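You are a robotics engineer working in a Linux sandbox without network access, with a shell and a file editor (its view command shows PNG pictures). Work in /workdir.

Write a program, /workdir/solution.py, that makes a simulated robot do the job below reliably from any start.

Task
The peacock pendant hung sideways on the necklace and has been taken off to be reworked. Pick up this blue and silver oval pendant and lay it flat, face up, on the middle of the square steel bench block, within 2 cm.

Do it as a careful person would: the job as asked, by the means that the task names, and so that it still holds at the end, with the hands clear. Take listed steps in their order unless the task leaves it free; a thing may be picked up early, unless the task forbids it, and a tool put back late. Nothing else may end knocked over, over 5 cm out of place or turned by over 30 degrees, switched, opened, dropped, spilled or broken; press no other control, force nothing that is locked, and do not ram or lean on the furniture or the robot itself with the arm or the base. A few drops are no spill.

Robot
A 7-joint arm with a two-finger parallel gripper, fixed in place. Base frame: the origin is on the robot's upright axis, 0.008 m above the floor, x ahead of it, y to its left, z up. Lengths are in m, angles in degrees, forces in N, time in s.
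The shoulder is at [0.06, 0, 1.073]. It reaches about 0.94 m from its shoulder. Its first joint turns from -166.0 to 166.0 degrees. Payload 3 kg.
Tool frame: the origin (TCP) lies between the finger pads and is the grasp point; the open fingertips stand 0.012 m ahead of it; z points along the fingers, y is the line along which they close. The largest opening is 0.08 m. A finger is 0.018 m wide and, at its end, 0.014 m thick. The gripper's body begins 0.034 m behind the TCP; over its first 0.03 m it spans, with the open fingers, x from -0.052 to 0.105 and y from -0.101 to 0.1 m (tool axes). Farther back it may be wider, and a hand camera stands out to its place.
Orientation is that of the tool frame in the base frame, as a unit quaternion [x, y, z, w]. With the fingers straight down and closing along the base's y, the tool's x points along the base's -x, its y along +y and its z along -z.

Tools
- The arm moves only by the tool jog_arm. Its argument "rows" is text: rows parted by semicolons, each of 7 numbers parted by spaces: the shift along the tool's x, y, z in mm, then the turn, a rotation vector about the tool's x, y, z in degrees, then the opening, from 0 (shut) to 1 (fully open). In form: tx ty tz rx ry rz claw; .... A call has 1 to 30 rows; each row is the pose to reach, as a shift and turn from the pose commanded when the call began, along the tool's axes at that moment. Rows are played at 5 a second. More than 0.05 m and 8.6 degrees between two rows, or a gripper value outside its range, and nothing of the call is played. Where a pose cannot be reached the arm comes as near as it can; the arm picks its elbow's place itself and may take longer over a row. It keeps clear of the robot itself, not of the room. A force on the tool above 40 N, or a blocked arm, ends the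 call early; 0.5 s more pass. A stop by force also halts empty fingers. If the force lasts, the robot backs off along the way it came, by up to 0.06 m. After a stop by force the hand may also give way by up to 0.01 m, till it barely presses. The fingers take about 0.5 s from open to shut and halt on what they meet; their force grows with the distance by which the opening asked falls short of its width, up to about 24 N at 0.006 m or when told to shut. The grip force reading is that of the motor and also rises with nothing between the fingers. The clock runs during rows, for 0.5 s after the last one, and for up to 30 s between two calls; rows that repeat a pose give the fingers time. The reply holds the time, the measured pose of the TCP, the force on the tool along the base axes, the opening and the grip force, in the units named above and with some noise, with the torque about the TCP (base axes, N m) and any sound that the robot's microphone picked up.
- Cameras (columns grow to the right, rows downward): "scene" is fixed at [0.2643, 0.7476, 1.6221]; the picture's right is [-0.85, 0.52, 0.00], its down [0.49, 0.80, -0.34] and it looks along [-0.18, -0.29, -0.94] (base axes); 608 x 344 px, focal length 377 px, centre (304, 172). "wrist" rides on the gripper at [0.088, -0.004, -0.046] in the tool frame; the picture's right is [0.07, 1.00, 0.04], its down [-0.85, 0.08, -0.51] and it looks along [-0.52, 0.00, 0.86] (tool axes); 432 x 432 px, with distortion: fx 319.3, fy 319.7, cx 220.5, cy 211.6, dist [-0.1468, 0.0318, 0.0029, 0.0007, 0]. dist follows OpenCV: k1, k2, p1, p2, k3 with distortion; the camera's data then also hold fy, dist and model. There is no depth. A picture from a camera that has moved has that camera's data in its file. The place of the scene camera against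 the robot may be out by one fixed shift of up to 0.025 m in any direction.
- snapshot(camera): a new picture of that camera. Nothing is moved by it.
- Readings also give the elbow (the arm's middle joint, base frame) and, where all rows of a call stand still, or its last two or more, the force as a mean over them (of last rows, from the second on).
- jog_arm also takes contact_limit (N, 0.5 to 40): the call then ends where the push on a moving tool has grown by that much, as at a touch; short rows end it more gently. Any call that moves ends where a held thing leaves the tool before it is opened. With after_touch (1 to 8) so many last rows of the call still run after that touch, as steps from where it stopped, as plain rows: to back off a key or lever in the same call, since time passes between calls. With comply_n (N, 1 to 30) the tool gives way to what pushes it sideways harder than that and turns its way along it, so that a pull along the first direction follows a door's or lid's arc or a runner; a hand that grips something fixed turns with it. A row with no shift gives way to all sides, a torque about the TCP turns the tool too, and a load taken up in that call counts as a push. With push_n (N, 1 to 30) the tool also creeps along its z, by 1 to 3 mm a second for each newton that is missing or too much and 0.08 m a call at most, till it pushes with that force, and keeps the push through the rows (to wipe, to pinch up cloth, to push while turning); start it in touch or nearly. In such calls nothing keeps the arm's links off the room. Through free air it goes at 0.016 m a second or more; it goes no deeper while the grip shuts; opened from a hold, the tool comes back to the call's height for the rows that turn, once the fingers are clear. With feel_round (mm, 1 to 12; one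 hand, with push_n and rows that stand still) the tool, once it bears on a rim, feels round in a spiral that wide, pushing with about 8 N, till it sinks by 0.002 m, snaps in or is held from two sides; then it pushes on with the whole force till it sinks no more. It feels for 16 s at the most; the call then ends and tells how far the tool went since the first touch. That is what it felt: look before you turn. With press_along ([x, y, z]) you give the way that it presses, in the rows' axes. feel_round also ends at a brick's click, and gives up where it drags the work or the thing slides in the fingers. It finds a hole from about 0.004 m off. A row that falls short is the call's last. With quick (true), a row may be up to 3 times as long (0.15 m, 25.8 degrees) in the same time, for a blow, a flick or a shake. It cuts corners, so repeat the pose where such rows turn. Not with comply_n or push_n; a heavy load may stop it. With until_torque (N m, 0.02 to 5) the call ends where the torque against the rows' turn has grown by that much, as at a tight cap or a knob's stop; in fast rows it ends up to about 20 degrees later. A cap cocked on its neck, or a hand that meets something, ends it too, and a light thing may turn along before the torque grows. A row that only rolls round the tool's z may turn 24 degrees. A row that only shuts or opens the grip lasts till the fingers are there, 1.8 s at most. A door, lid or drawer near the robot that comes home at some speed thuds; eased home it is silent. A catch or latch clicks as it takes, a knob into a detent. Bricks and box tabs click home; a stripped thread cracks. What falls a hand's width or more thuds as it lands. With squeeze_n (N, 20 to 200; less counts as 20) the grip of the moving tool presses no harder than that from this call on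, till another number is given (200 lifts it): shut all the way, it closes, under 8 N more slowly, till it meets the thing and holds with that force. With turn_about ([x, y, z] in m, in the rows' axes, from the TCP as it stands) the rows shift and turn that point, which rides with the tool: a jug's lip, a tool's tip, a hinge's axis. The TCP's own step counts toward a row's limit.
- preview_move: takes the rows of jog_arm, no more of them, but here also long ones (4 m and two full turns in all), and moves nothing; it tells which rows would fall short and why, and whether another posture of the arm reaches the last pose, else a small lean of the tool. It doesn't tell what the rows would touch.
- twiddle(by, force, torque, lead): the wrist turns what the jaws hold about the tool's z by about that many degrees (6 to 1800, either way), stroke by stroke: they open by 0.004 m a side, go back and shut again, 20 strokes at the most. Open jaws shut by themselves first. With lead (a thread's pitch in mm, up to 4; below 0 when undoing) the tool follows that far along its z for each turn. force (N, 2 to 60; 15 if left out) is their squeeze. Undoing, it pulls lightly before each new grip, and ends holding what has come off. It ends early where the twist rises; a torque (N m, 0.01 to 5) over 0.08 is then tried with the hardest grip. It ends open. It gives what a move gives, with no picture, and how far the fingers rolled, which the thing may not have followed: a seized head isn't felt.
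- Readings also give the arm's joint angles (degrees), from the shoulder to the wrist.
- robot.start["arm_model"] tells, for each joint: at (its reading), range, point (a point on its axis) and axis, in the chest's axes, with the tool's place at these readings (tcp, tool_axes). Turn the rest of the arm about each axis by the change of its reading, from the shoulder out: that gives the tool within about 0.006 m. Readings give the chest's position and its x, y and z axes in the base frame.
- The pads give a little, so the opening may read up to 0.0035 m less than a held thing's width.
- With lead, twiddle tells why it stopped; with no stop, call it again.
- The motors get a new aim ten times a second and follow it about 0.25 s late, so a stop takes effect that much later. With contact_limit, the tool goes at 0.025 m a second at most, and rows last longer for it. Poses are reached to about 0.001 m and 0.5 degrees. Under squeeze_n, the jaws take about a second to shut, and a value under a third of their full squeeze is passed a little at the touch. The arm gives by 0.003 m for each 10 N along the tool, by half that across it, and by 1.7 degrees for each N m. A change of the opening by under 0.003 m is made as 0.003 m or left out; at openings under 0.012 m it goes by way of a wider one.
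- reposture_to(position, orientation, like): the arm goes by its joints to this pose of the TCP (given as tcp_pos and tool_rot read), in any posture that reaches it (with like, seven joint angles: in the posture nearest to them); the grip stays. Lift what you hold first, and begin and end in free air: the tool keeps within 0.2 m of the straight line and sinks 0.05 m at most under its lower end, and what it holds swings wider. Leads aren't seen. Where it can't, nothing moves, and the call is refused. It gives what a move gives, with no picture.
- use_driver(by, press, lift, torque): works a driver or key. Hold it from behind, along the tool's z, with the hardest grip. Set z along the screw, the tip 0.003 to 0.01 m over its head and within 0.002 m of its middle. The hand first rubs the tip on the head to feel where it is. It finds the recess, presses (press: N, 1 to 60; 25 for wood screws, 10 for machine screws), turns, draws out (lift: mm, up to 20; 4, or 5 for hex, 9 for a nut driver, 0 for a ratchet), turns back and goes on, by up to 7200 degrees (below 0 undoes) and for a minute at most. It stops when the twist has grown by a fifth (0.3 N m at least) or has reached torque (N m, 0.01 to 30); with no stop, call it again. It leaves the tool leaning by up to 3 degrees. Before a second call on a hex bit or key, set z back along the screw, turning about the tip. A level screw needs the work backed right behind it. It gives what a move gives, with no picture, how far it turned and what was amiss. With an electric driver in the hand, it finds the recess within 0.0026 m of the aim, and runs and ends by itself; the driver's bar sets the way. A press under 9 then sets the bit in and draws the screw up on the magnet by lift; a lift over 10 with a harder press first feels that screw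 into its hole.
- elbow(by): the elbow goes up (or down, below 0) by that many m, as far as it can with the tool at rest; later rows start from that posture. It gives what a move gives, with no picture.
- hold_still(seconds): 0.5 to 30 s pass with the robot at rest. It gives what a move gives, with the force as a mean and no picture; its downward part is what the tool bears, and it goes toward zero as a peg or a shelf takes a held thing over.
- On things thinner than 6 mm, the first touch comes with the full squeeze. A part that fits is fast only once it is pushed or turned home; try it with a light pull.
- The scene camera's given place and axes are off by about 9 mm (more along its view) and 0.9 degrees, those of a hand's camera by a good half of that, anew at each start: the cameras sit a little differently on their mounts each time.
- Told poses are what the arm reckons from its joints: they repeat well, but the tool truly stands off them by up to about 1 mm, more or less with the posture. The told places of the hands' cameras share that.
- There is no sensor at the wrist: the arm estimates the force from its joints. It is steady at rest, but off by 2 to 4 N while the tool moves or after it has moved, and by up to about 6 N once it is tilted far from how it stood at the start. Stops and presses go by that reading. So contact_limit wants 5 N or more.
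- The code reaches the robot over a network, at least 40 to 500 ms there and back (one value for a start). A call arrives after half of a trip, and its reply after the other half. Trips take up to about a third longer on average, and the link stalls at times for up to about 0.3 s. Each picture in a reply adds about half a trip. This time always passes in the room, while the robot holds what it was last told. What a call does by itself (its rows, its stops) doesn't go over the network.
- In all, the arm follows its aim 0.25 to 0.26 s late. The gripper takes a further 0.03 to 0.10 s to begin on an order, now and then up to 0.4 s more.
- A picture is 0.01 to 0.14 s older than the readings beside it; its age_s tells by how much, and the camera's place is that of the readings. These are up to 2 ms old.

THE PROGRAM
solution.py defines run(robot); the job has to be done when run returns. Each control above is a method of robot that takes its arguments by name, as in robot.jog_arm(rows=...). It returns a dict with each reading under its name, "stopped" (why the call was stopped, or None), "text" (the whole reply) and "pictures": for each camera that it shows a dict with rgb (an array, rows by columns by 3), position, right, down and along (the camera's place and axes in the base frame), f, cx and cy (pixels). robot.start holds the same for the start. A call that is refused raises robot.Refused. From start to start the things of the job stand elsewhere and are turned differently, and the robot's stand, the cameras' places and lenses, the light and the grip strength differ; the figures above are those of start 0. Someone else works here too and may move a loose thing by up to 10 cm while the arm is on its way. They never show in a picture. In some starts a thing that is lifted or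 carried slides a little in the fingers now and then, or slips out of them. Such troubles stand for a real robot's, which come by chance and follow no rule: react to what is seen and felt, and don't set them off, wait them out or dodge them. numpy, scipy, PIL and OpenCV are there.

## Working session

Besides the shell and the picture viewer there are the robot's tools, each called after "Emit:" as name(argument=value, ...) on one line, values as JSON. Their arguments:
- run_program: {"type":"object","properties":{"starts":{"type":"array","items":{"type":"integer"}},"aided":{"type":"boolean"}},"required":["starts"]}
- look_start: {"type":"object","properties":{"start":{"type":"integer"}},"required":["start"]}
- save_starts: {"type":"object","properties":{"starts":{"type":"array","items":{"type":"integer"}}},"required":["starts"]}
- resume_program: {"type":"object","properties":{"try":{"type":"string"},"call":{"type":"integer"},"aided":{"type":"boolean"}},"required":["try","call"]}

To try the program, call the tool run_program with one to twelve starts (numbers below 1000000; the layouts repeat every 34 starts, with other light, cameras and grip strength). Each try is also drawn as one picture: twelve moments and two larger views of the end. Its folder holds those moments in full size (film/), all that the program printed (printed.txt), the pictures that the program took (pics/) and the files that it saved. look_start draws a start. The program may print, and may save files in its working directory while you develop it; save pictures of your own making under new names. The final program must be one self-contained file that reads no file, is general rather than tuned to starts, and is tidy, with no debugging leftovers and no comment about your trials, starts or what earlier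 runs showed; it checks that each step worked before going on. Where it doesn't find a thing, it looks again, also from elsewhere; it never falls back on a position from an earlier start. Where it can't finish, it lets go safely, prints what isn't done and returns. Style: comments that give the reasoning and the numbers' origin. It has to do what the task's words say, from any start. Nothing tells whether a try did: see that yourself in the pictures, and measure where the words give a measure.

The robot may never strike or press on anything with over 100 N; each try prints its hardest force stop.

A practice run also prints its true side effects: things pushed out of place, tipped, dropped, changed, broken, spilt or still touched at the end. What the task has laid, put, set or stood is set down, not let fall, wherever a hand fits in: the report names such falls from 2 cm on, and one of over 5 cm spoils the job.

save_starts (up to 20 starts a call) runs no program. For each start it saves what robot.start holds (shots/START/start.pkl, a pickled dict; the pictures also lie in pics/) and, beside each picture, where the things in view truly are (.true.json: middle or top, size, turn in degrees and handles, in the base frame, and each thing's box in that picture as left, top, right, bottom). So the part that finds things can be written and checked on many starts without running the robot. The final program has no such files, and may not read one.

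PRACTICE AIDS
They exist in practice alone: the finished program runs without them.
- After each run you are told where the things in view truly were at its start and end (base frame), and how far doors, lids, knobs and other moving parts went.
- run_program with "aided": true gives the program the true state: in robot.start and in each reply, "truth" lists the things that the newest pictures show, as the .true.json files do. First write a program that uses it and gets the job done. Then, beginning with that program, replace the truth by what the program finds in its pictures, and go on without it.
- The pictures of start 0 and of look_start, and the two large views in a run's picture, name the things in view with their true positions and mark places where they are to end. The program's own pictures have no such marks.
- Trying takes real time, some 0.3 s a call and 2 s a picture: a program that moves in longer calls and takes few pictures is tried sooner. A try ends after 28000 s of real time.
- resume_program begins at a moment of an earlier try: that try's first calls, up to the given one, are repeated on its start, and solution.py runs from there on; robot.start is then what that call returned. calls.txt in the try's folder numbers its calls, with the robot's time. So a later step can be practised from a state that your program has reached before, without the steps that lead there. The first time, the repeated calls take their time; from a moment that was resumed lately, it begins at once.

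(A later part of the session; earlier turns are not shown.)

```bash
cd /workdir && sed -n 330,720p solution.py
```

```text
    # Two edges alone, as at some other thing's corner, can score no more than 0.25.
    return [Block(xy, heading, bench + BLOCK_HEIGHT, score)
            for score, xy, heading in top.peaks(scores, headings, BLOCK_SIDE, 3) if score > 0.25]


def block_in_place(view, block):
    """Whether the sides that the hand leaves in view still lie where they were, to 3 mm."""
    top = TopView(view, block.xy, BLOCK_SIDE, MM, block.top)
    gx, gy, power = steel_slopes(top)
    seen = cv2.erode(np.float32(top.seen), np.ones((9, 9)))
    support = []
    for normal in unit(block.heading + np.arange(4) * 90):
        points = block.xy + side_points(normal, 20)
        points = points[top.sample(seen, points) > 0.99]
        if len(points) >= 6:
            edges = straight_edges(top, gx, gy, power, normal)
            support.append(max(top.sample(edges, points + normal * d * MM).mean() for d in range(-3, 4)))
    return min(support, default=0.0) > 0.4  # a full edge gives 1, and the bench's grain about 0.2


# ---------------------------------------------------------------- the pendant

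@dataclass
class Pendant:
    xy: np.ndarray      # the stone's middle
    ground: float       # the height of what it lies on
    heading: float      # of its long axis
    outline: float = 0  # how much of its rim lies on the oval, 0 to 1
    blue: float = 0     # the share of the oval that is deep blue
    bare: float = 0     # the share that has the stone's own tint, however dull the light makes it

    @property
    def plausible(self):
        # The peacock hides up to half of the rim, while a straight or round edge follows less
        # than a third of the oval. In between, the colour decides.
        return self.outline + min(self.blue, 0.1) > 0.4

    @property
    def face_up(self):
        # The silver peacock hides a good half of the face; the back is bare stone.
        return self.bare < 0.66

    def lies_like(self, other):
        # A slanted view shows the thick stone's side too, which shifts its outline by up to 3 mm
        # and turns so plump an oval by up to 15 degrees. On edge, only its place can be compared.
        turn = abs(wrap(self.heading - other.heading, period=180)) if self.outline else 0
        return distance(self.xy, other.xy) < 4 * MM and turn < 20


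def oval(heading, count, scale=1.0):
    """Points round the stone's rim, from its middle, and their outward normals."""
    a, b = STONE_AXES
    t = unit(np.arange(count) * 360 / count)
    axes = unit([heading, heading + 90])
    normals = t * [b, a] / np.linalg.norm(t * [b, a], axis=1)[:, None]
    return t * [a * scale, b * scale] @ axes, normals @ axes


def in_oval(offsets, heading, a, b):
    return np.hypot(offsets @ unit(heading) / a, offsets @ unit(heading + 90) / b) < 1


def deep_blue(colour):
    """The cells that are at least half as blue and as dark against the ground as the stone is."""
    return (blueness(colour) > 0.25) & (colour[..., 0] < -0.5)


def stone_slopes(colour):
    """Slopes of how much a cell looks like the stone: bluer than the ground, and dark in red."""
    return slopes(np.clip(blueness(colour), 0, 0.5) + 0.6 * np.clip(-colour[..., 0], 0, 1.5))


def guess_pendant(view, centre, half, ground, count):
    """The best (score, place, heading) for a dark, bluish oval of the pendant's size."""
    top = TopView(view, centre, half, 1.5 * MM, ground + RIM_HEIGHT)
    colour = top.against_ground()
    gx, gy = stone_slopes(colour)
    # Copper discs are as large and as dark, but red.
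    tint = np.clip(0.6 + 3 * blur(blueness(colour), 4), 0.1, 1)
    # Parts of the pliers and of the robot fit the oval too, but go on beyond it.
    unlike_ground = np.minimum(np.abs(colour).max(2) / 0.5, 1)
    beyond = np.mean([top.shifted(unlike_ground, p) for p in 25 * MM * unit(np.arange(0, 360, 20))], 0)
    headings, scores = np.arange(0, 180, 20), []
    for heading in headings:
        rim = [top.shifted(np.tanh(np.maximum(-gx * n[0] - gy * n[1], 0) / 0.04), p)
               for p, n in zip(*oval(heading, 16))]
        scores.append(np.mean(rim, 0) * tint * (1 - 0.7 * beyond))
    return top.peaks(scores, headings, 30 * MM, count)


def fit_pendant(view, xy, heading, ground):
    """Fits the oval to the stone's rim near a guess, in a hand camera's picture."""
    top = TopView(view, xy, 45 * MM, 0.5 * MM, ground + RIM_HEIGHT)
    colour = blur(top.against_ground(), 1)
    blue = np.clip(blueness(colour) / 0.5, 0, 1)
    gx, gy = stone_slopes(colour)

    def outline(p):  # p: shift in mm, turn in steps of 5 degrees, size in steps of 5 %
        points, normals = oval(heading + 5 * p[2], 64, 1 + 0.05 * p[3])
        points = points + xy + p[:2] * MM
        inward = -top.sample(gx, points) * normals[:, 0] - top.sample(gy, points) * normals[:, 1]
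        spilt = top.sample(blue, points + normals * 1.5 * MM)
        return np.mean(np.tanh(np.maximum(inward, 0) / 0.06) - 0.7 * spilt)

    starts = [np.array([*p, 0.0]) for p in product(range(-4, 5, 2), range(-4, 5, 2), range(-9, 10, 3))]
    fits = [minimize(lambda p: 0.04 * p[3] ** 2 - outline(p), start, method="Nelder-Mead",
                     options={"initial_simplex": start + np.vstack([np.zeros(4), np.eye(4)]),
                              "xatol": 0.05, "fatol": 1e-3})
            for start in sorted(starts, key=outline)[-4:]]
    p = min(fits, key=lambda fit: fit.fun).x
    middle, turned = xy + p[:2] * MM, heading + 5 * p[2]
    inside = in_oval(top.xy - middle, turned, *(0.9 * np.array(STONE_AXES)))
    tint = blueness(colour)[inside]
    return Pendant(middle, ground, turned, outline(p), deep_blue(colour)[inside].mean(),
                   np.mean(tint > 0.4 * np.percentile(tint, 90)))


def find_leaning_pendant(view, bench, block):
    """A pendant that has slid off the block may stand against its side, where it shows as a
    strip of blue and not as an oval. Gives it as if it lay along that side, or None."""
    top = TopView(view, block.xy, 1.3 * BLOCK_SIDE, MM, block.top - RIM_HEIGHT)
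    blue, steel = blur(blueness(top.colour), 1), block.covers(top.xy)
    if top.seen[steel].mean() < 0.5:
        return None
    blue -= max(np.median(blue[top.seen & steel]), np.median(blue[top.seen & ~steel]))
    beside = block.covers(top.xy, PENDANT_HEIGHT + 3 * MM) & ~block.covers(top.xy, -3 * MM)
    cells = top.xy[beside & top.seen & (blue > 0.2)]
    # The stone's rim alone covers some 100 square mm, and a bead 30.
    if len(cells) < 50:
        return None
    offset = cells.mean(0) - block.xy
    outwards = max(block.heading + np.arange(4) * 90, key=lambda heading: offset @ unit(heading))
    along = unit(outwards + 90)
    # Half its thickness and its lean put its middle about 8 mm off the side.
    xy = block.xy + (BLOCK_SIDE / 2 + 8 * MM) * unit(outwards) + (offset @ along) * along
    return Pendant(xy, bench, outwards + 90)


def find_propped_pendant(view, near, bench, block):
    """A pendant that has fallen may stand on edge against a tool. It is then told by its colour
    and its length alone, and so only within the 12 cm that it may have rolled. Or gives None."""
    top = TopView(view, near, 0.12, MM, bench + STONE_AXES[1])
    colour = blur(top.against_ground(), 0.8)
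    red, green, blue = cv2.split(colour)
    stone = deep_blue(colour) & top.seen
    # Gaps of 4 mm are bridged, as the silver wire crosses the stone.
    count, labels = cv2.connectedComponents(cv2.dilate(np.uint8(stone), np.ones((5, 5))))
    for patch in sorted((stone & (labels == k) for k in range(1, count)), key=np.sum, reverse=True):
        cells = top.xy[patch]
        if len(cells) < 80:  # square mm, a little under its rim's area
            break
        xy, along = cells.mean(0), np.linalg.eigh(np.cov(cells.T))[1][:, 1]
        # Its blue outdoes its green by about 0.5, and that of steel or turquoise by half as much.
        # The purple pliers' handles have more red than green.
        like_stone = np.median((blue - green)[patch]) > 0.33 and np.median((green - red)[patch]) > 0
        if like_stone and 0.55 < np.ptp(cells @ along) / PENDANT_LENGTH < 1.1 and not block.covers(xy):
            return Pendant(xy, bench, np.degrees(np.arctan2(along[1], along[0])))
    return None


def find_pendant(view, centre, half, bench, block, fallen_near):
    """The pendant in a hand camera's picture, on the block or else on the bench, or None."""
    def best(ground, middle, span, possible):
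        fits = [fit_pendant(view, xy, heading, ground)
                for _, xy, heading in guess_pendant(view, middle, span, ground, 4) if possible(xy)]
        return max((p for p in fits if p.plausible), key=lambda p: p.outline + min(p.blue, 0.3), default=None)

    # It may overhang the block by half. One that lies behind the block shows in nearly the same
    # place, but with that half of its rim hidden.
    on_block = best(block.top, block.xy, BLOCK_SIDE, lambda xy: block.covers(xy, 6 * MM))
    if on_block and block.covers(on_block.xy, (2 if on_block.outline > 0.45 else -4) * MM):
        return on_block
    flat = best(bench, centre, half, lambda xy: not block.covers(xy))
    # On edge, one side of it may still follow the oval, with more blue in it than its face has.
    if flat and not flat.outline < 0.45 < flat.blue:
        return flat
    propped = None if fallen_near is None else find_propped_pendant(view, fallen_near, bench, block)
    return find_leaning_pendant(view, bench, block) or propped or flat


def stone_side(view, tcp, heading):
    """On which side along the tool's y, 1 or -1, the back of a pendant held on edge lies: the
    blue stone rests on one pad and the peacock on the other."""
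    top = TopView(view, tcp[:2], 20 * MM, 0.5 * MM, tcp[2] - 4 * MM)
    across = (top.xy - tcp[:2]) @ unit(heading + 90)
    blue = blueness(top.colour)
    blue = np.clip(blue - np.median(blue) - 0.2, 0, 0.3) * (np.abs(across) < PENDANT_HEIGHT)
    return 1 if (blue * across).sum() > 0 else -1


# ---------------------------------------------------------------- the grasp and the way

@dataclass
class Grasp:
    turn: float         # of the hand from the pendant's long axis
    shift: float        # along the pads, from the pendant's middle
    room: float         # between each open finger and the pendant

    @property
    def span(self):
        """The pendant's width along the line in which the fingers close."""
        c, s = unit(self.turn)
        return 2 * float(np.hypot(STONE_AXES[1] * c, PENDANT_LENGTH / 2 * s))

    def place(self, pendant):
        return pendant.xy + self.shift * unit(pendant.heading + self.turn)


def not_bench(top):
    """The cells of a top view that show something other than the bench, lit or in shadow."""
    colour = blur(top.against_ground(), 0.8)
    tinted = np.linalg.norm(colour - colour.mean(2, keepdims=True), axis=2) > 0.15
    # Shadows are dark too, so grey things are told by their sharp edges: 6 % a mm and more.
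    sharp = np.hypot(*slopes(top.colour.mean(2))) > 0.06
    return (tinted | sharp) & top.seen


def without_specks(cells):
    """A 6 mm bead covers some 28 cells; specks of under a third of that are the bench's grain."""
    _, labels, stats, _ = cv2.connectedComponentsWithStats(np.uint8(cells))
    return cells & (stats[labels, cv2.CC_STAT_AREA] >= 9)


def clutter(view, pendant, block):
    """The places about the pendant where something else stands, and how much each one counts."""
    if pendant.ground == block.top:
        return np.zeros((0, 2)), np.zeros(0)
    top = TopView(view, pendant.xy, 0.07, MM, pendant.ground + RIM_HEIGHT)
    taken = not_bench(top)
    # The pendant itself, with 5 mm for its shadow; its top shows further from the camera than it is.
    lean = view.carried_to(pendant.xy, pendant.ground + PENDANT_HEIGHT, pendant.ground + RIM_HEIGHT) - pendant.xy
    for part, scale in ((0, 1), (0.4, 0.95), (1, 0.75)):
        taken &= ~in_oval(top.xy - pendant.xy - part * lean, pendant.heading,
                          scale * PENDANT_LENGTH / 2 + 5 * MM, scale * STONE_AXES[1] + 5 * MM)
    # What is a third redder than the bench is neither pendant nor shadow, however close it lies. It
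    # counts fivefold: a handle that is pinched by a few square mm would be carried off too.
    red, green, _ = cv2.split(blur(top.against_ground(), 0.8))
    weights = np.maximum(without_specks(taken) | block.covers(top.xy, 2 * MM),
                         5 * without_specks((red - green > 0.3) & top.seen))
    return top.xy[weights > 0], weights[weights > 0]


def plan_grasp(view, pendant, block, failed):
    """The grasp whose fingers come down and close over bare bench. It is best straight across
    the stone's middle with room to spare; `failed` holds the turns that didn't work here."""
    cells, weights = clutter(view, pendant, block)

    def cost(grasp):
        heading = pendant.heading + grasp.turn
        offsets = np.abs((cells - grasp.place(pendant)) @ unit([heading, heading + 90]).T)
        gaps = (offsets - [FINGER_WIDTH / 2, grasp.span / 2 + grasp.room + FINGER_THICKNESS]).max(1)
        # Each square mm under a finger counts in full, and less so up to 3 mm beside it.
        crowding = np.clip(1 - gaps / (3 * MM), 0, 1) @ weights
        awkward = 0.4 * abs(grasp.turn) + 2 * abs(grasp.shift) / MM - 0.8 * grasp.room / MM
        # Two failures outweigh a turn by 30 degrees.
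        tried = 10 * sum(abs(wrap(grasp.turn - turn, period=180)) < 25 for turn in failed)
        # The hand leans along its heading, so only the outward part of that adds to the reach.
        outwards = abs(unit(heading) @ unit(azimuth(pendant.xy)))
        beyond = distance(grasp.place(pendant), SHOULDER) - REACH - MOST_LEAN * LEAN_GAIN * outwards ** 2
        return crowding + awkward + tried + 10 * max(beyond / MM, 0)

    # The hand is placed to about 2 mm, so 3 mm is the least room; a 4 mm shift leaves the
    # stone's widest point well on the 18 mm pads.
    return min((Grasp(turn, shift * MM, room * MM) for turn, shift, room in
                product(range(-80, 91, 10), (0, -2, 2, -4, 4), (7, 5, 3))), key=cost)


def plan_way(views, start, block, bench):
    """The corners, none or one, of a way to the block that leads over bare bench. Should the
    pendant fall, it then strikes no bead and lodges against no tool."""
    middle = (start + block.xy) / 2
    tops = [TopView(view, middle, 0.25, MM, bench + RIM_HEIGHT) for view in views]
    top = tops[0]
    # From the side, the block and the pendant seem up to 2 cm larger than they are.
    others = ~block.covers(top.xy, 0.02) & (np.linalg.norm(top.xy - start, axis=2) > PENDANT_LENGTH / 2 + 0.02)
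    taken = np.any([without_specks(not_bench(t)) for t in tops], 0) & others
    room = cv2.distanceTransform(np.uint8(~taken), cv2.DIST_L2, 3) * MM
    # It bounces about 3 cm. A stretch over a thing counts as ten over bare bench, and an unseen one as two.
    risk = 2 - np.any([t.seen for t in tops], 0) + 9 * np.exp(-(np.minimum(room, 1) / 0.03) ** 2)

    def cost(corners):  # a corner has to save as much as 2 cm of way
        return sum(0.02 + distance(a, b) * top.sample(risk, np.linspace(a, b, 40)).mean()
                   for a, b in zip([start, *corners], [*corners, block.xy]))

    places = middle + np.array(list(product(np.linspace(-0.1, 0.1, 11), repeat=2)))
    return min([[], *([xy] for xy in places if distance(xy, SHOULDER) < REACH)], key=cost)


# ---------------------------------------------------------------- the arm

FINGERS_DOWN = Rotation.from_euler("Y", 180, degrees=True)


def hand_rotation(heading, lean=0.0, roll=0.0):
    """Fingers down, with the camera looking along `heading`. `lean` turns the camera towards
    straight down, and `roll` raises the finger on the tool's +y side."""
    return Rotation.from_euler("ZYX", [heading, lean, roll], degrees=True) * FINGERS_DOWN


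def free_heading(heading, xy):
    """The same heading, counted so that a turn to it stays in the last joint's range. That joint
    reads about azimuth less heading, and the middle of its range is -45 degrees."""
    return wrap(heading, azimuth(xy) + 45)


def reaching_lean(xy, heading):
    """The lean that points the fingers outwards to a place beyond their upright reach. It is
    twice the least, which then also does for a heading 45 degrees off the arm's line."""
    needed = max(distance(xy, SHOULDER) - REACH, 0) / LEAN_GAIN
    return np.clip(-2 * needed * unit(heading) @ unit(azimuth(xy)), -MOST_LEAN_ON_CAMERA, MOST_LEAN)


class Arm:
    def __init__(self, robot):
        self.robot = robot
        self.state = robot.start
        self.opening = FULL_OPENING  # as last asked for
        self.mount = np.zeros(6)

    @property
    def position(self):
        return np.array(self.state["tcp_pos"])

    @property
    def rotation(self):
        return Rotation.from_quat(self.state["tool_rot"])

    @property
    def angles(self):
        """Heading, lean and roll."""
        heading, lean, roll = (self.rotation * FINGERS_DOWN.inv()).as_euler("ZYX", degrees=True)
        return np.array([free_heading(heading, self.position), lean, roll])

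    @property
    def heading(self):
        return self.angles[0]

    @property
    def width(self):
        return self.state["gripper_width"]

    @property
    def tips(self):
        """The height of the fingertips' lowest corner."""
        corner = [FINGER_WIDTH / 2, self.width / 2 + FINGER_THICKNESS, TIP]
        return self.position[2] - np.abs(self.rotation.as_matrix()[2]) @ corner

    @property
    def holding(self):
        # Less than 4 mm is the wire or the loop at most, even with the pads' give.
        return self.opening == 0 and self.width > 4 * MM

    @property
    def on_edge(self):
        """The pendant is held by its two faces, and not across its rim."""
        return self.holding and self.width < PENDANT_HEIGHT + 2 * MM

    @property
    def across_rim(self):
        # The reading may fall short of the stone's width by the pads' 3.5 mm of give.
        return self.holding and self.width > 2 * STONE_AXES[1] - 5 * MM

    def play(self, rows, **options):
        """Plays rows of (shift in m, turn in degrees, opening in m). True unless it was stopped."""
        text = ";".join(" ".join(f"{v:.3f}" for v in (*np.divide(shift, MM), *turn, opening / FULL_OPENING))
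                        for shift, turn, opening in rows)
        self.state = self.robot.jog_arm(rows=text, **options)
        return not self.state["stopped"]

    def move(self, xy, z, heading=None, lean=0.0, roll=0.0, step=0.04, **options):
        """Goes in a straight line, by `step` a row. True unless it was stopped. The rows are
        reckoned from the measured pose, as a stop or the end of its reach resets the arm's aim."""
        start, goal = self.position, np.array([*xy, z])
        first = self.angles
        heading = first[0] if heading is None else free_heading(heading, xy)
        last = np.array([heading, lean + reaching_lean(xy, heading), roll])
        # Rows may turn 8.6 degrees; 20 of them at 7.5 keep a call under half a turn.
        count = int(np.ceil(max(distance(start, goal) / step, distance(first, last) / 7.5, 1)))
        for parts in np.array_split(np.arange(1, count + 1) / count, np.ceil(count / 20)):
            here, back = self.position, self.rotation.inv()
            # Rows may shift 5 cm, so one of 4 cm can't make up for a call that fell further short.
            if distance(here, start + (goal - start) * (parts[0] - 1 / count)) > 8 * MM:
                return False
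            rows = [(back.apply(start + (goal - start) * part - here),
                     (back * hand_rotation(*(first + (last - first) * part))).as_rotvec(degrees=True),
                     self.opening) for part in parts]
            if not self.play(rows + rows[-1:], **options):  # the repeated row lets it come to rest
                return False
        return True

    def take_posture(self, joints):
```

```bash
cd /workdir && sed -n 720,1140p solution.py
```

```text
    def take_posture(self, joints):
        """Goes by its joints, to the pose that the arm's model gives for these angles. False if
        it finds no way there."""
        model = self.robot.start["arm_model"]
        tcp, tool = np.array(model["tcp"]), Rotation.from_matrix(np.transpose(model["tool_axes"]))
        for k in reversed(range(len(joints))):
            turn = Rotation.from_rotvec(np.multiply(model["axis"][k], joints[k] - model["at"][k]), degrees=True)
            tcp, tool = model["point"][k] + turn.apply(tcp - model["point"][k]), turn * tool
        try:
            self.state = self.robot.reposture_to(position=(tcp + self.state["chest position"]).tolist(),
                                                 orientation=tool.as_quat().tolist(), like=list(map(float, joints)))
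        except self.robot.Refused:
            return False
        return not self.state["stopped"]

    def unfold(self, out):
        """Takes the working posture towards azimuth `out`: elbow up, fingers down, 1 m high."""
        working = [out, 5, 0, 120, 0, 55, 0]
        if self.take_posture(working):
            return
        # The mast on the robot's stand may lie in the forearm's recess, which opens along the sixth
        # joint's axis. A step of 0.2 m that way leaves a hand's width between the two.
        aside = np.array(self.robot.start["arm_model"]["axis"][5][:2])
        self.move(self.position[:2] + 0.2 * aside, self.position[2], step=0.02)
        # The arm then stretches up and back, turns its hand over the 1.6 m high mast, and bends again.
        for goal in ([50, -30, 100, 30, 0, 100, 45], [50, -30, 0, 30, 0, 100, 45],
                     [50, -30, 0, 130, 0, 70, 0], working):
            joints = np.array(self.state["joint angles"])
            # In legs of 45 degrees the tool stays well within the 0.2 m that it may stray. Past
            # a leg that is refused, the arm may still find its own way to the next one.
            for leg in np.linspace(joints, goal, int(np.abs(goal - joints).max() / 45) + 2)[1:]:
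                arrived = self.take_posture(leg)
                if self.state["stopped"]:
                    raise GiveUp("the arm met something on its way out, so the pendant was left where it is")
        if not arrived:
            raise GiveUp("the arm found no way to the bench, so the pendant was left where it is")

    def rise(self, height, step=0.02):
        """Straight back along the fingers."""
        count = max(int(np.ceil(height / step)), 1)
        return self.play([((0, 0, -height * (k + 1) / count), (0, 0, 0), self.opening) for k in range(count)])

    def rise_to(self, z):
        """True if the TCP is then at least about that high. A fingertip that chatters on the
        block may stop the first tries."""
        for _ in range(8):
            if self.position[2] < z - 8 * MM:
                self.rise(z - self.position[2])
            self.free_elbow(z)
            if self.position[2] > z - 8 * MM:
                return True
        return False

    def free_elbow(self, z):
        """At the end of its reach the elbow may pass through straight, and rows don't bring it
        back. It is then bent again by the joints, with the hand a little nearer and over z."""
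        joints = self.state["joint angles"]
        if joints[3] < STRAIGHT_ELBOW:
            xy = pulled_in(self.position[:2], min(distance(self.position[:2], SHOULDER), REACH) - 0.02)
            self.state = self.robot.reposture_to(
                position=[*xy.tolist(), float(max(z, self.position[2])) + 0.01],
                orientation=hand_rotation(self.heading).as_quat().tolist(),
                like=[azimuth(xy), 50, 0, 80, 0, 50, float(azimuth(xy) - self.heading)])

    def touch_down(self, xy, ground, roll=0.0):
        """Sinks until it touches, and tells if it did. It aims 6 mm under the ground, for the
        error of that height and the arm's give. Rows of 2.5 mm keep the touch light, and half of
        that where the stone comes down flat on the steel, with nothing to soften it."""
        step = (1.25 if self.across_rim else 2.5) * MM
        return not self.move(xy, ground + TIP - 6 * MM, roll=roll, step=step, contact_limit=TOUCH)

    def set_opening(self, opening):
        """By 6 mm a row, so that the fingers meet and leave the pendant slowly. When it rolls
        between the pads the robot takes it for lost and halts them, so they are told again."""
        self.opening = opening
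        for _ in range(3):
            steps = np.linspace(self.width, opening, int(abs(opening - self.width) / (6 * MM)) + 2)[1:]
            if self.play([((0, 0, 0), (0, 0, 0), np.clip(w, 0, FULL_OPENING)) for w in (*steps, opening)]):
                break

    def look(self):
        """A picture by the hand camera, with the fingers and what they hold marked as hidden."""
        picture = self.robot.snapshot(camera="wrist")["pictures"]["wrist"]
        inner = self.width / 2
        # With 3 mm to spare. The fingers spread outwards on their way to the gripper's body.
        x, outer = FINGER_WIDTH / 2 + 3 * MM, inner + FINGER_THICKNESS + 3 * MM
        finger = [*product((-x, x), (inner - 3 * MM, outer), (TIP + 3 * MM, -TIP)),
                  *product((-x, x), (outer, outer + 0.03), (-0.034,))]
        hidden = [np.array(finger) * [1, side, 1] for side in (-1, 1)]
        if self.opening == 0:
            x = PENDANT_LENGTH / 2 + 3 * MM
            hidden.append(np.array(list(product((-x, x), (-inner, inner), (0, TIP + 3 * MM)))))
        return View(picture, self.mount, [self.position + self.rotation.apply(h) for h in hidden])


# ---------------------------------------------------------------- the job

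class Job:
    def __init__(self, robot):
        self.robot = robot
        self.arm = Arm(robot)
        self.scene = View(robot.start["pictures"]["scene"])
        self.bench = USUAL_BENCH
        self.block = None
        self.failed_grasps = []   # (the pendant's place, the hand's heading)
        self.last_handled = None  # where the hand was when the last go at the pendant ended
        self.surveys = []         # the wide pictures, which show what stands on the way

    def look_from(self, xy, z, heading=None, lean=0.0):
        """Rises first where it has to, so that it never travels among the things."""
        arm = self.arm
        if not arm.rise_to(min(z, self.bench + LOOK_HEIGHT)):
            raise GiveUp("the hand could not be lifted, so the pendant's place was not checked")
        arm.move(xy, z, azimuth(xy) if heading is None else heading, lean)
        return arm.look()

    # ---- finding things

    def scene_hints(self, thing):
        """Places within reach where the scene picture may show the thing, best first."""
        centre = self.scene.aim(self.bench)
        if thing == "block":
            places = [block.xy for block in find_blocks(self.scene, centre, 0.45, 2 * MM, self.bench)]
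        else:
            places = [xy for _, xy, _ in guess_pendant(self.scene, centre, 0.45, self.bench, 12)]
        # The scene camera's places are out by up to 5 cm; the robot's stand fills the first 30.
        # It is aimed at the work, and 45 degrees from there the arm would be off the bench.
        return [xy for xy in places if 0.3 < distance(xy, SHOULDER) < REACH + 0.05
                and abs(wrap(azimuth(xy) - azimuth(centre))) < 45][:4]

    def places_to_look(self, thing, last_seen):
        """Where it was last seen, what the scene camera suggests, and then all the bench nearby."""
        if last_seen is not None:
            yield last_seen
        else:
            yield from self.scene_hints(thing)
        centre = self.scene.aim(self.bench)
        # A new scene picture, with the arm drawn back and to the side so that it hides little.
        aside = SHOULDER + 0.42 * unit(azimuth(centre) + 45)
        self.look_from(aside, self.bench + SEARCH_HEIGHT)
        self.scene = View(self.robot.snapshot(camera="scene")["pictures"]["scene"])
        yield from self.scene_hints(thing)
        for radius, turns in ((0.48, range(40, -41, -20)), (0.68, range(-30, 31, 15))):
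            for turn in turns:
                yield SHOULDER + radius * unit(azimuth(centre) + turn)

    def survey(self, xy, turn=0):
        """A wide picture about a place. The camera looks outwards, so the hand stays short of it."""
        short = pulled_in(xy, min(distance(xy, SHOULDER) - 0.02, REACH - 0.08))
        self.surveys.append(self.look_from(short, self.bench + SEARCH_HEIGHT, azimuth(xy) + turn))
        return self.surveys[-1]

    def calibrate_camera(self):
        """Five pictures of one patch of bench. A step aside gives its height roughly, a step down
        and a turn give the camera's level errors, and a lean its error in height."""
        arm = self.arm
        for hint in [*self.scene_hints("block")[:1], self.scene.aim(self.bench), *self.scene_hints("pendant")]:
            spot = pulled_in(hint, 0.58)  # where the leaning hand is still well within reach
            out = azimuth(spot)
            views = [self.look_from(spot + side * 0.025 * unit(out + 90), self.bench + 0.23, out)
                     for side in (-1, 1)]
            rough = calibrate(views, spot, self.bench)
            if rough is None:
                continue
            z = rough[1] + 0.11
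            views += [self.look_from(spot, z, out), self.look_from(spot, z, out + 110),
                      self.look_from(spot + 0.07 * unit(out + 110), z + 0.01, out + 110, lean=25)]
            arm.move(spot, z + 0.03)
            exact = calibrate(views, spot, rough[1])
            if exact is not None:
                arm.mount, self.bench = exact
                return
        raise GiveUp("the bench top could not be measured, so the pendant was left where it is")

    def block_in(self, view):
        return next(iter(find_blocks(view, view.aim(self.bench), 0.18, MM, self.bench)), None)

    def locate_block(self, last_seen=None):
        for xy in self.places_to_look("block", last_seen):
            # Steel that shows only faintly mirrors another part of the room from another side.
            for turn in (0, 60, 120):
                block = self.block_in(self.survey(xy, turn))
                if block is None:
                    break
                if block.sure:
                    self.block = block
                    return
        raise GiveUp("the bench block was not found, so the pendant is not on it")

    def pendant_in(self, view, half=0.12):
        return find_pendant(view, view.aim(self.bench), half, self.bench, self.block, self.last_handled)

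    def locate_pendant(self):
        for xy in self.places_to_look("pendant", self.last_handled):
            pendant = self.pendant_in(self.survey(xy), 0.2)
            if pendant:
                return pendant
        raise GiveUp("the pendant was not found, so it is not known to be on the block")

    # ---- handling

    def hand_heading(self, axis, xy):
        """The fingers close alike either way round. Takes the way nearer to the one wished for,
        of those that leave the last joint 20 degrees from its ends."""
        middle, wish = azimuth(xy) + 45, self.arm.heading
        if self.block.covers(xy, 0.05) and not self.block.covers(xy):
            wish = azimuth(self.block.xy - xy + SHOULDER)  # seen from this side, the block hides nothing
        if distance(xy, SHOULDER) > REACH + 0.01:
            wish = azimuth(xy) + 180  # with the camera outermost, the hand can lean further
        return wrap(axis, np.clip(wrap(wish, middle), middle - 70, middle + 70), period=180)

    def line_up(self, pendant):
        """Brings the open fingers just over the pendant. Someone may move it meanwhile, so it
        has to lie the same in two pictures. Gives it and the grasp, or Nones if lost."""
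        arm, earlier = self.arm, []
        for _ in range(6):
            heading = self.hand_heading(pendant.heading, pendant.xy)
            # Face down it lies askew, and looks round unless the camera is nearly right over it.
            over = pendant.xy + (0 if pendant.face_up else 0.05) * unit(heading)
            view = self.look_from(pulled_in(over, REACH - 0.02), pendant.ground + LOOK_HEIGHT, heading)
            aimed_at, pendant = pendant, self.pendant_in(view)
            if pendant is None:
                break
            if distance(aimed_at.xy, pendant.xy) > 0.02:  # it is measured best in the picture's middle
                continue
            failed = [heading - pendant.heading for xy, heading in self.failed_grasps
                      if distance(xy, pendant.xy) < 0.01]
            grasp = plan_grasp(view, pendant, self.block, failed)
            arm.opening = grasp.span + 2 * grasp.room
            heading = self.hand_heading(pendant.heading + grasp.turn, pendant.xy)
            if abs(heading - arm.heading) > 20:
                arm.move(arm.position[:2], arm.position[2], heading)
            arm.move(grasp.place(pendant), pendant.ground + READY_HEIGHT, heading, step=0.02)
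            view = arm.look()
            again = fit_pendant(view, pendant.xy, pendant.heading, pendant.ground)
            if not (again.plausible and pendant.lies_like(again)):
                again = self.pendant_in(view)
            # The block may hide it from this low; then two of the pictures from higher up will do.
            if (again and pendant.lies_like(again)) or any(map(pendant.lies_like, earlier)):
                return pendant, grasp
            earlier.append(pendant)
            pendant = again or pendant
        return None, None

    def feel_ground(self, xy, ground):
        """Lowers the open fingers until their tips touch the ground, and eases them just off it.
        False if they meet something else, as a touch over 3 mm early or a push aside shows."""
        arm = self.arm
        if not arm.touch_down(xy, ground):
            arm.move(xy, ground + arm.position[2] - arm.tips)  # both fingers are beside the block
        if arm.tips > ground + 3 * MM or distance(arm.position[:2], xy) > 3 * MM:
            return False
        arm.rise(EASE)
        return True

    def pick_up(self, pendant, grasp):
        """Pinches the pendant by its rim. True if it is held."""
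        arm = self.arm
        # The rim is only 4 mm up and a higher grip rolls the stone over.
        if self.feel_ground(grasp.place(pendant), pendant.ground):
            arm.set_opening(0.0)
            if arm.on_edge or (arm.across_rim and arm.width < grasp.span + 3 * MM):
                return True
            arm.set_opening(grasp.span + 2 * grasp.room)
        self.failed_grasps.append((pendant.xy, arm.heading))
        return False

    def stand_on_edge(self, pendant):
        """Pinches the face-down pendant with one fingertip under its rim and the other just over
        it, which rolls it upright between the pads. Its back then faces the higher finger. Gives
        that finger's side along the tool's y, 1 or -1, or None if the pendant isn't held so."""
        arm, opening = self.arm, 2 * STONE_AXES[1] + 8 * MM
        arm.set_opening(opening)
        if not self.feel_ground(pendant.xy, pendant.ground):
            return None
        level = arm.position[2]
        # It lies askew on its peacock and yields to one side first, so both sides are tried.
        for roll, side in product(TURN_OVER_ROLLS, (1, -1)):
            # The lower finger's outer corner stays just off the block, and the rim between the pads.
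            c, s = unit(roll)
            arm.move(pendant.xy - side * (TIP - RIM_HEIGHT) * s * unit(arm.heading + 90),
                     level + (opening / 2 + FINGER_THICKNESS) * s - TIP * (1 - c), roll=side * roll)
            arm.set_opening(0.0)
            if arm.on_edge:
                return side
            escaped = not arm.across_rim
            arm.set_opening(opening)
            if escaped:
                break
        return None

    def carry_to_block(self):
        """Brings the pendant over the block's middle, in line with the arm. False if it was lost."""
        arm = self.arm
        z = self.bench + TIP + CARRY_LIFT
        corners = plan_way(self.surveys, arm.position[:2], self.block, self.bench)
        for _ in range(7):
            if not arm.holding:
                break
            heading = self.hand_heading(azimuth(self.block.xy), self.block.xy)
            if arm.position[2] < z - 4 * MM:
                arm.move(arm.position[:2], z, step=0.01)
                arm.free_elbow(z)
            elif corners:
                arm.move(corners.pop(), z, (arm.heading + heading) / 2, step=0.025)
            elif arm.move(self.block.xy, z, heading, step=0.025):
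                if block_in_place(arm.look(), self.block):
                    break
                self.locate_block(self.block.xy)
        return arm.holding

    def set_down(self, back_side=None):
        """Lowers the pendant until it is borne, and lets go. Should the block have been taken
        away, it comes to lie on the bench."""
        arm, xy = self.arm, self.arm.position[:2]
        for _ in range(2):  # an early touch is felt for again: the force reading may have erred
            if arm.holding and not arm.on_edge:
                arm.touch_down(xy, self.bench)
            if arm.tips < self.block.top + 3 * MM:
                break
        # A pendant that has slid in the pads may roll on edge, on the way or at the touch.
        if arm.on_edge:
            self.lay_over(back_side or stone_side(arm.look(), arm.position, arm.heading))
        elif arm.holding:
            arm.rise(1 * MM)  # fingers that open while they press on the block drag it along
            arm.set_opening(max(arm.width, 2 * STONE_AXES[1]) + 12 * MM)

    def lay_over(self, back_side):
        """Sets a pendant that is held on edge down with its back on the lower pad of the rolled
        hand, and lets it slide off that pad onto its back."""
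        arm, roll = self.arm, -back_side * LAY_OVER_ROLL
        xy, z = arm.position[:2], self.bench + TIP + CARRY_LIFT
        arm.move(xy, z, step=5 * MM)
        # The hand rolls towards the robot, where it doesn't run out of reach.
        arm.move(xy, z, azimuth(xy) + 90 * back_side)
        if arm.holding:
            arm.move(xy, z, roll=roll)
        if arm.holding:
            arm.touch_down(xy, self.bench, roll)
        if not arm.holding:
            return
        # It first stands loose between the pads. The lower finger sinks as it opens, so the hand
        # draws back by as much, and by 1.5 mm more to keep it off the block.
        arm.rise(1.5 * MM)
        gaps = np.array([2, 2, 2, 2, 5, 8, 11, 14, 17, 20, 20]) * MM
        slope = np.tan(np.radians(LAY_OVER_ROLL))
        arm.opening = PENDANT_HEIGHT + gaps[-1]
        arm.play([((0, 0, -slope * gap / 2), (0, 0, 0), PENDANT_HEIGHT + gap) for gap in gaps])

    def inspect(self):
        """The pendant as it lies now, with the block measured anew from the same picture."""
        self.arm.opening = max(self.arm.opening, 2 * STONE_AXES[1] + 12 * MM)
        view = self.look_from(pulled_in(self.arm.position[:2], REACH - 0.02),
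                              self.block.top + LOOK_HEIGHT + 0.03, self.arm.heading)
        block = self.block_in(view)
        if block and block.sure:
            self.block = block
        elif self.block.covers(self.arm.position[:2]) and not block_in_place(view, self.block):
            self.locate_block(self.block.xy)
        return self.pendant_in(view)

    def centred(self, pendant):
        # Half of the 2 cm that are allowed; the rest is left for the error of measuring.
        return pendant.ground == self.block.top and distance(pendant.xy, self.block.xy) < 0.01

    def handle(self, pendant):
        """One go at the pendant, from lining up to letting go. It ends where a step fails."""
        pendant, grasp = self.line_up(pendant)
        if pendant is None:
            return
        # It is turned over only on the block and in line with the arm: the hand can then roll
        # to either side, clear of the tools and within reach.
        turning = (self.centred(pendant) and not pendant.face_up
                   and abs(wrap(pendant.heading - azimuth(pendant.xy), period=180)) < 20)
        back_side = self.stand_on_edge(pendant) if turning else None
        held = back_side is not None if turning else self.pick_up(pendant, grasp)
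        if held and self.carry_to_block():
            self.set_down(back_side)

    def bring_to_block(self, pendant):
        for _ in range(ATTEMPTS):
            self.handle(pendant)
            self.last_handled = self.arm.position[:2]
            pendant = self.inspect() or self.locate_pendant()
            if self.centred(pendant) and pendant.face_up:
                return
        raise GiveUp("the pendant could not be laid face up on the block's middle")

    def do(self):
        self.arm.unfold(azimuth(self.scene.aim(self.bench)))
        self.calibrate_camera()
        self.locate_block()
        self.bring_to_block(self.locate_pendant())

    def withdraw(self):
        """Puts down whatever is still held and leaves the hand well clear."""
        arm = self.arm
        if arm.holding:
            self.set_down()
        if arm.rise_to(self.bench + LOOK_HEIGHT):
            arm.move(pulled_in(arm.position[:2], 0.6), max(self.bench + SEARCH_HEIGHT, arm.position[2]))


def run(robot):
    job = Job(robot)
    try:
        job.do()
        print("Done: the pendant lies face up on the middle of the bench block.")
    except (GiveUp, robot.Refused) as reason:
        print(f"Not done: {reason}.")
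    try:
        job.withdraw()
    except robot.Refused as reason:
        print(f"Not done: the hand was not drawn clear: {reason}.")
```

```bash
cd /workdir && python dev/summ.py 062; cat dev/lastpics.py; ls runs | tail -15
```

```text
451 V6:0.116,0.652,h146,o0.37,b0.31 V7:0.116,0.652,h144,o0.55,b0.21 G(0,0,0.007) V8:0.170,0.681,h148,o0.42,b0.34 V9:0.173,0.682,h153,o0.50,b0.21 G(20,0,0.007) pick:True w0.0216 carry:T w0.0213 set V12:0.416,0.684,h51,o0.40,b0.18
461 V6:0.100,0.607,h6,o0.66,b0.28 V7:0.100,0.607,h185,o0.65,b0.15 G(0,0,0.007) V8:0.057,0.636,h183,o0.62,b0.20 V9:0.057,0.635,h4,o0.69,b0.16 G(0,0,0.007) pick:True w0.0205 carry:T w0.0205 set V12:0.277,0.702,h72,o0.74,b0.27
462 V6:0.137,0.525,h36,o0.58,b0.42 V7:0.136,0.525,h33,o0.62,b0.49 G(0,0,0.007) pick:True w0.0202 SLIP carry:F w0.0000 V9:0.212,0.642,h94,o0.69,b0.96 V10:0.211,0.641,h92,o0.77,b0.96 G(0,0,0.007) pick:True w0.0202 carry:T w0.0202 set V13:0.255,0.710,h76,o0.57,b0.86 V14:0.254,0.708,h74,o0.69,b0.89 G(0,0,0.007) EDGE:1 carry:T w0.0101 LAY set V17:0.252,0.704,h-14,o0.60,b0.41
463 V6:0.308,0.616,h157,o0.63,b0.35 V7:0.308,0.616,h-15,o0.59,b0.46 G(0,0,0.007) pick:True w0.0209 carry:T w0.0209 set V10:0.386,0.678,h60,o0.49,b0.42
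464 V6:0.081,0.565,h53,o0.53,b0.41 V7:0.081,0.565,h52,o0.60,b0.48 G(0,0,0.007) pick:True w0.0204 carry:T w0.0204 set V10:0.361,0.717,h67,o0.56,b0.46
467 V6:0.461,0.384,h69,o0.68,b0.49 V7:0.461,0.384,h70,o0.72,b0.49 G(0,0,0.007) V8:0.423,0.425,h70,o0.51,b0.64 V9:0.422,0.426,h69,o0.65,b0.50 G(0,0,0.007) pick:True w0.0205 carry:T w0.0205 set V12:0.374,0.617,h63,o0.59,b0.47
468 V6:0.338,0.350,h-6,o0.72,b0.53 V7:0.339,0.350,h-5,o0.65,b0.50 G(0,0,0.007) pick:True w0.0201 carry:T w0.0201 set V10:0.331,0.716,h68,o0.59,b0.49
469 V6:0.118,0.573,h131,o0.68,b0.40 V7:0.118,0.574,h135,o0.60,b0.49 G(0,0,0.007) pick:True w0.0202 SLIP carry:F w0.0000 noblock V9:0.233,0.592,h76,o0.72,b0.94 V10:0.234,0.591,h85,o0.79,b0.97 G(0,0,0.007) pick:True w0.0198 carry:T w0.0198 set V13:0.378,0.705,h61,o0.64,b0.93 V14:0.378,0.706,h61,o0.61,b0.92 G(0,0,0.007) EDGE:1 carry:T w0.0097 LAY set V17:0.375,0.700,h158,o0.60,b0.46
470 V6:0.180,0.641,h24,o0.62,b0.31 V7:0.180,0.642,h21,o0.67,b0.30 G(0,0,0.007) V8:0.175,0.739,h58,o0.42,b0.26 V9:0.172,0.737,h24,o0.64,b0.27 G(0,0,0.007) pick:True w0.0198 carry:T w0.0198 set V12:0.329,0.667,h67,o0.66,b0.28
472 V6:0.161,0.493,h112,o0.64,b0.44 V7:0.161,0.493,h116,o0.57,b0.50 G(0,0,0.007) pick:True w0.0203 carry:T w0.0203 set V10:0.415,0.613,h58,o0.60,b0.47
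473 V6:0.153,0.642,h153,o0.48,b0.37 V7:0.154,0.642,h154,o0.57,b0.20 G(0,0,0.007) V8:NONE V9:0.094,0.704,h153,o0.35,b0.14 V10:0.094,0.704,h154,o0.55,b0.19 G(0,0,0.007) pick:True w0.0210 carry:T w0.0210 set V13:0.367,0.646,h65,o0.71,b0.29
475 V6:0.260,0.580,h160,o0.62,b0.43 V7:0.261,0.580,h160,o0.69,b0.28 G(0,0,0.007) pick:True w0.0205 carry:T w0.0205 set V10:0.349,0.683,h65,o0.65,b0.20
import sys,glob,cv2,numpy as np
def sheet(items,out,cols=4):
    ims=[]
    for label,f in items:
        im=cv2.imread(f); im=np.uint8(255*(im/255.)**0.75)
        cv2.putText(im,label,(5,22),0,0.7,(0,255,255),2); ims.append(im)
    while len(ims)%cols: ims.append(np.zeros_like(ims[0]))
    cv2.imwrite(out,np.vstack([np.hstack(ims[i:i+cols]) for i in range(0,len(ims),cols)]))
if len(sys.argv)==2:
    sheet([(d.split('start')[1],sorted(glob.glob(d+'/pics/*_wrist.png'))[-1]) for d in sorted(glob.glob(f'runs/{sys.argv[1]}_start*'))],'/tmp/last.png')
else:
    items=[]
    for s in sys.argv[2:]:
        items+=[(s+':'+f.split('/')[-1][:3],f) for f in sorted(glob.glob(f'runs/{sys.argv[1]}_start{s}/pics/*_wrist.png'))[7:]]
    sheet(items,'/tmp/seq.png',4 if len(items)<=12 else 6)
061_start451
061_start454
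061_start456
062_start451
062_start461
062_start462
062_start463
062_start464
062_start467
062_start468
062_start469
062_start470
062_start472
062_start473
062_start475
```

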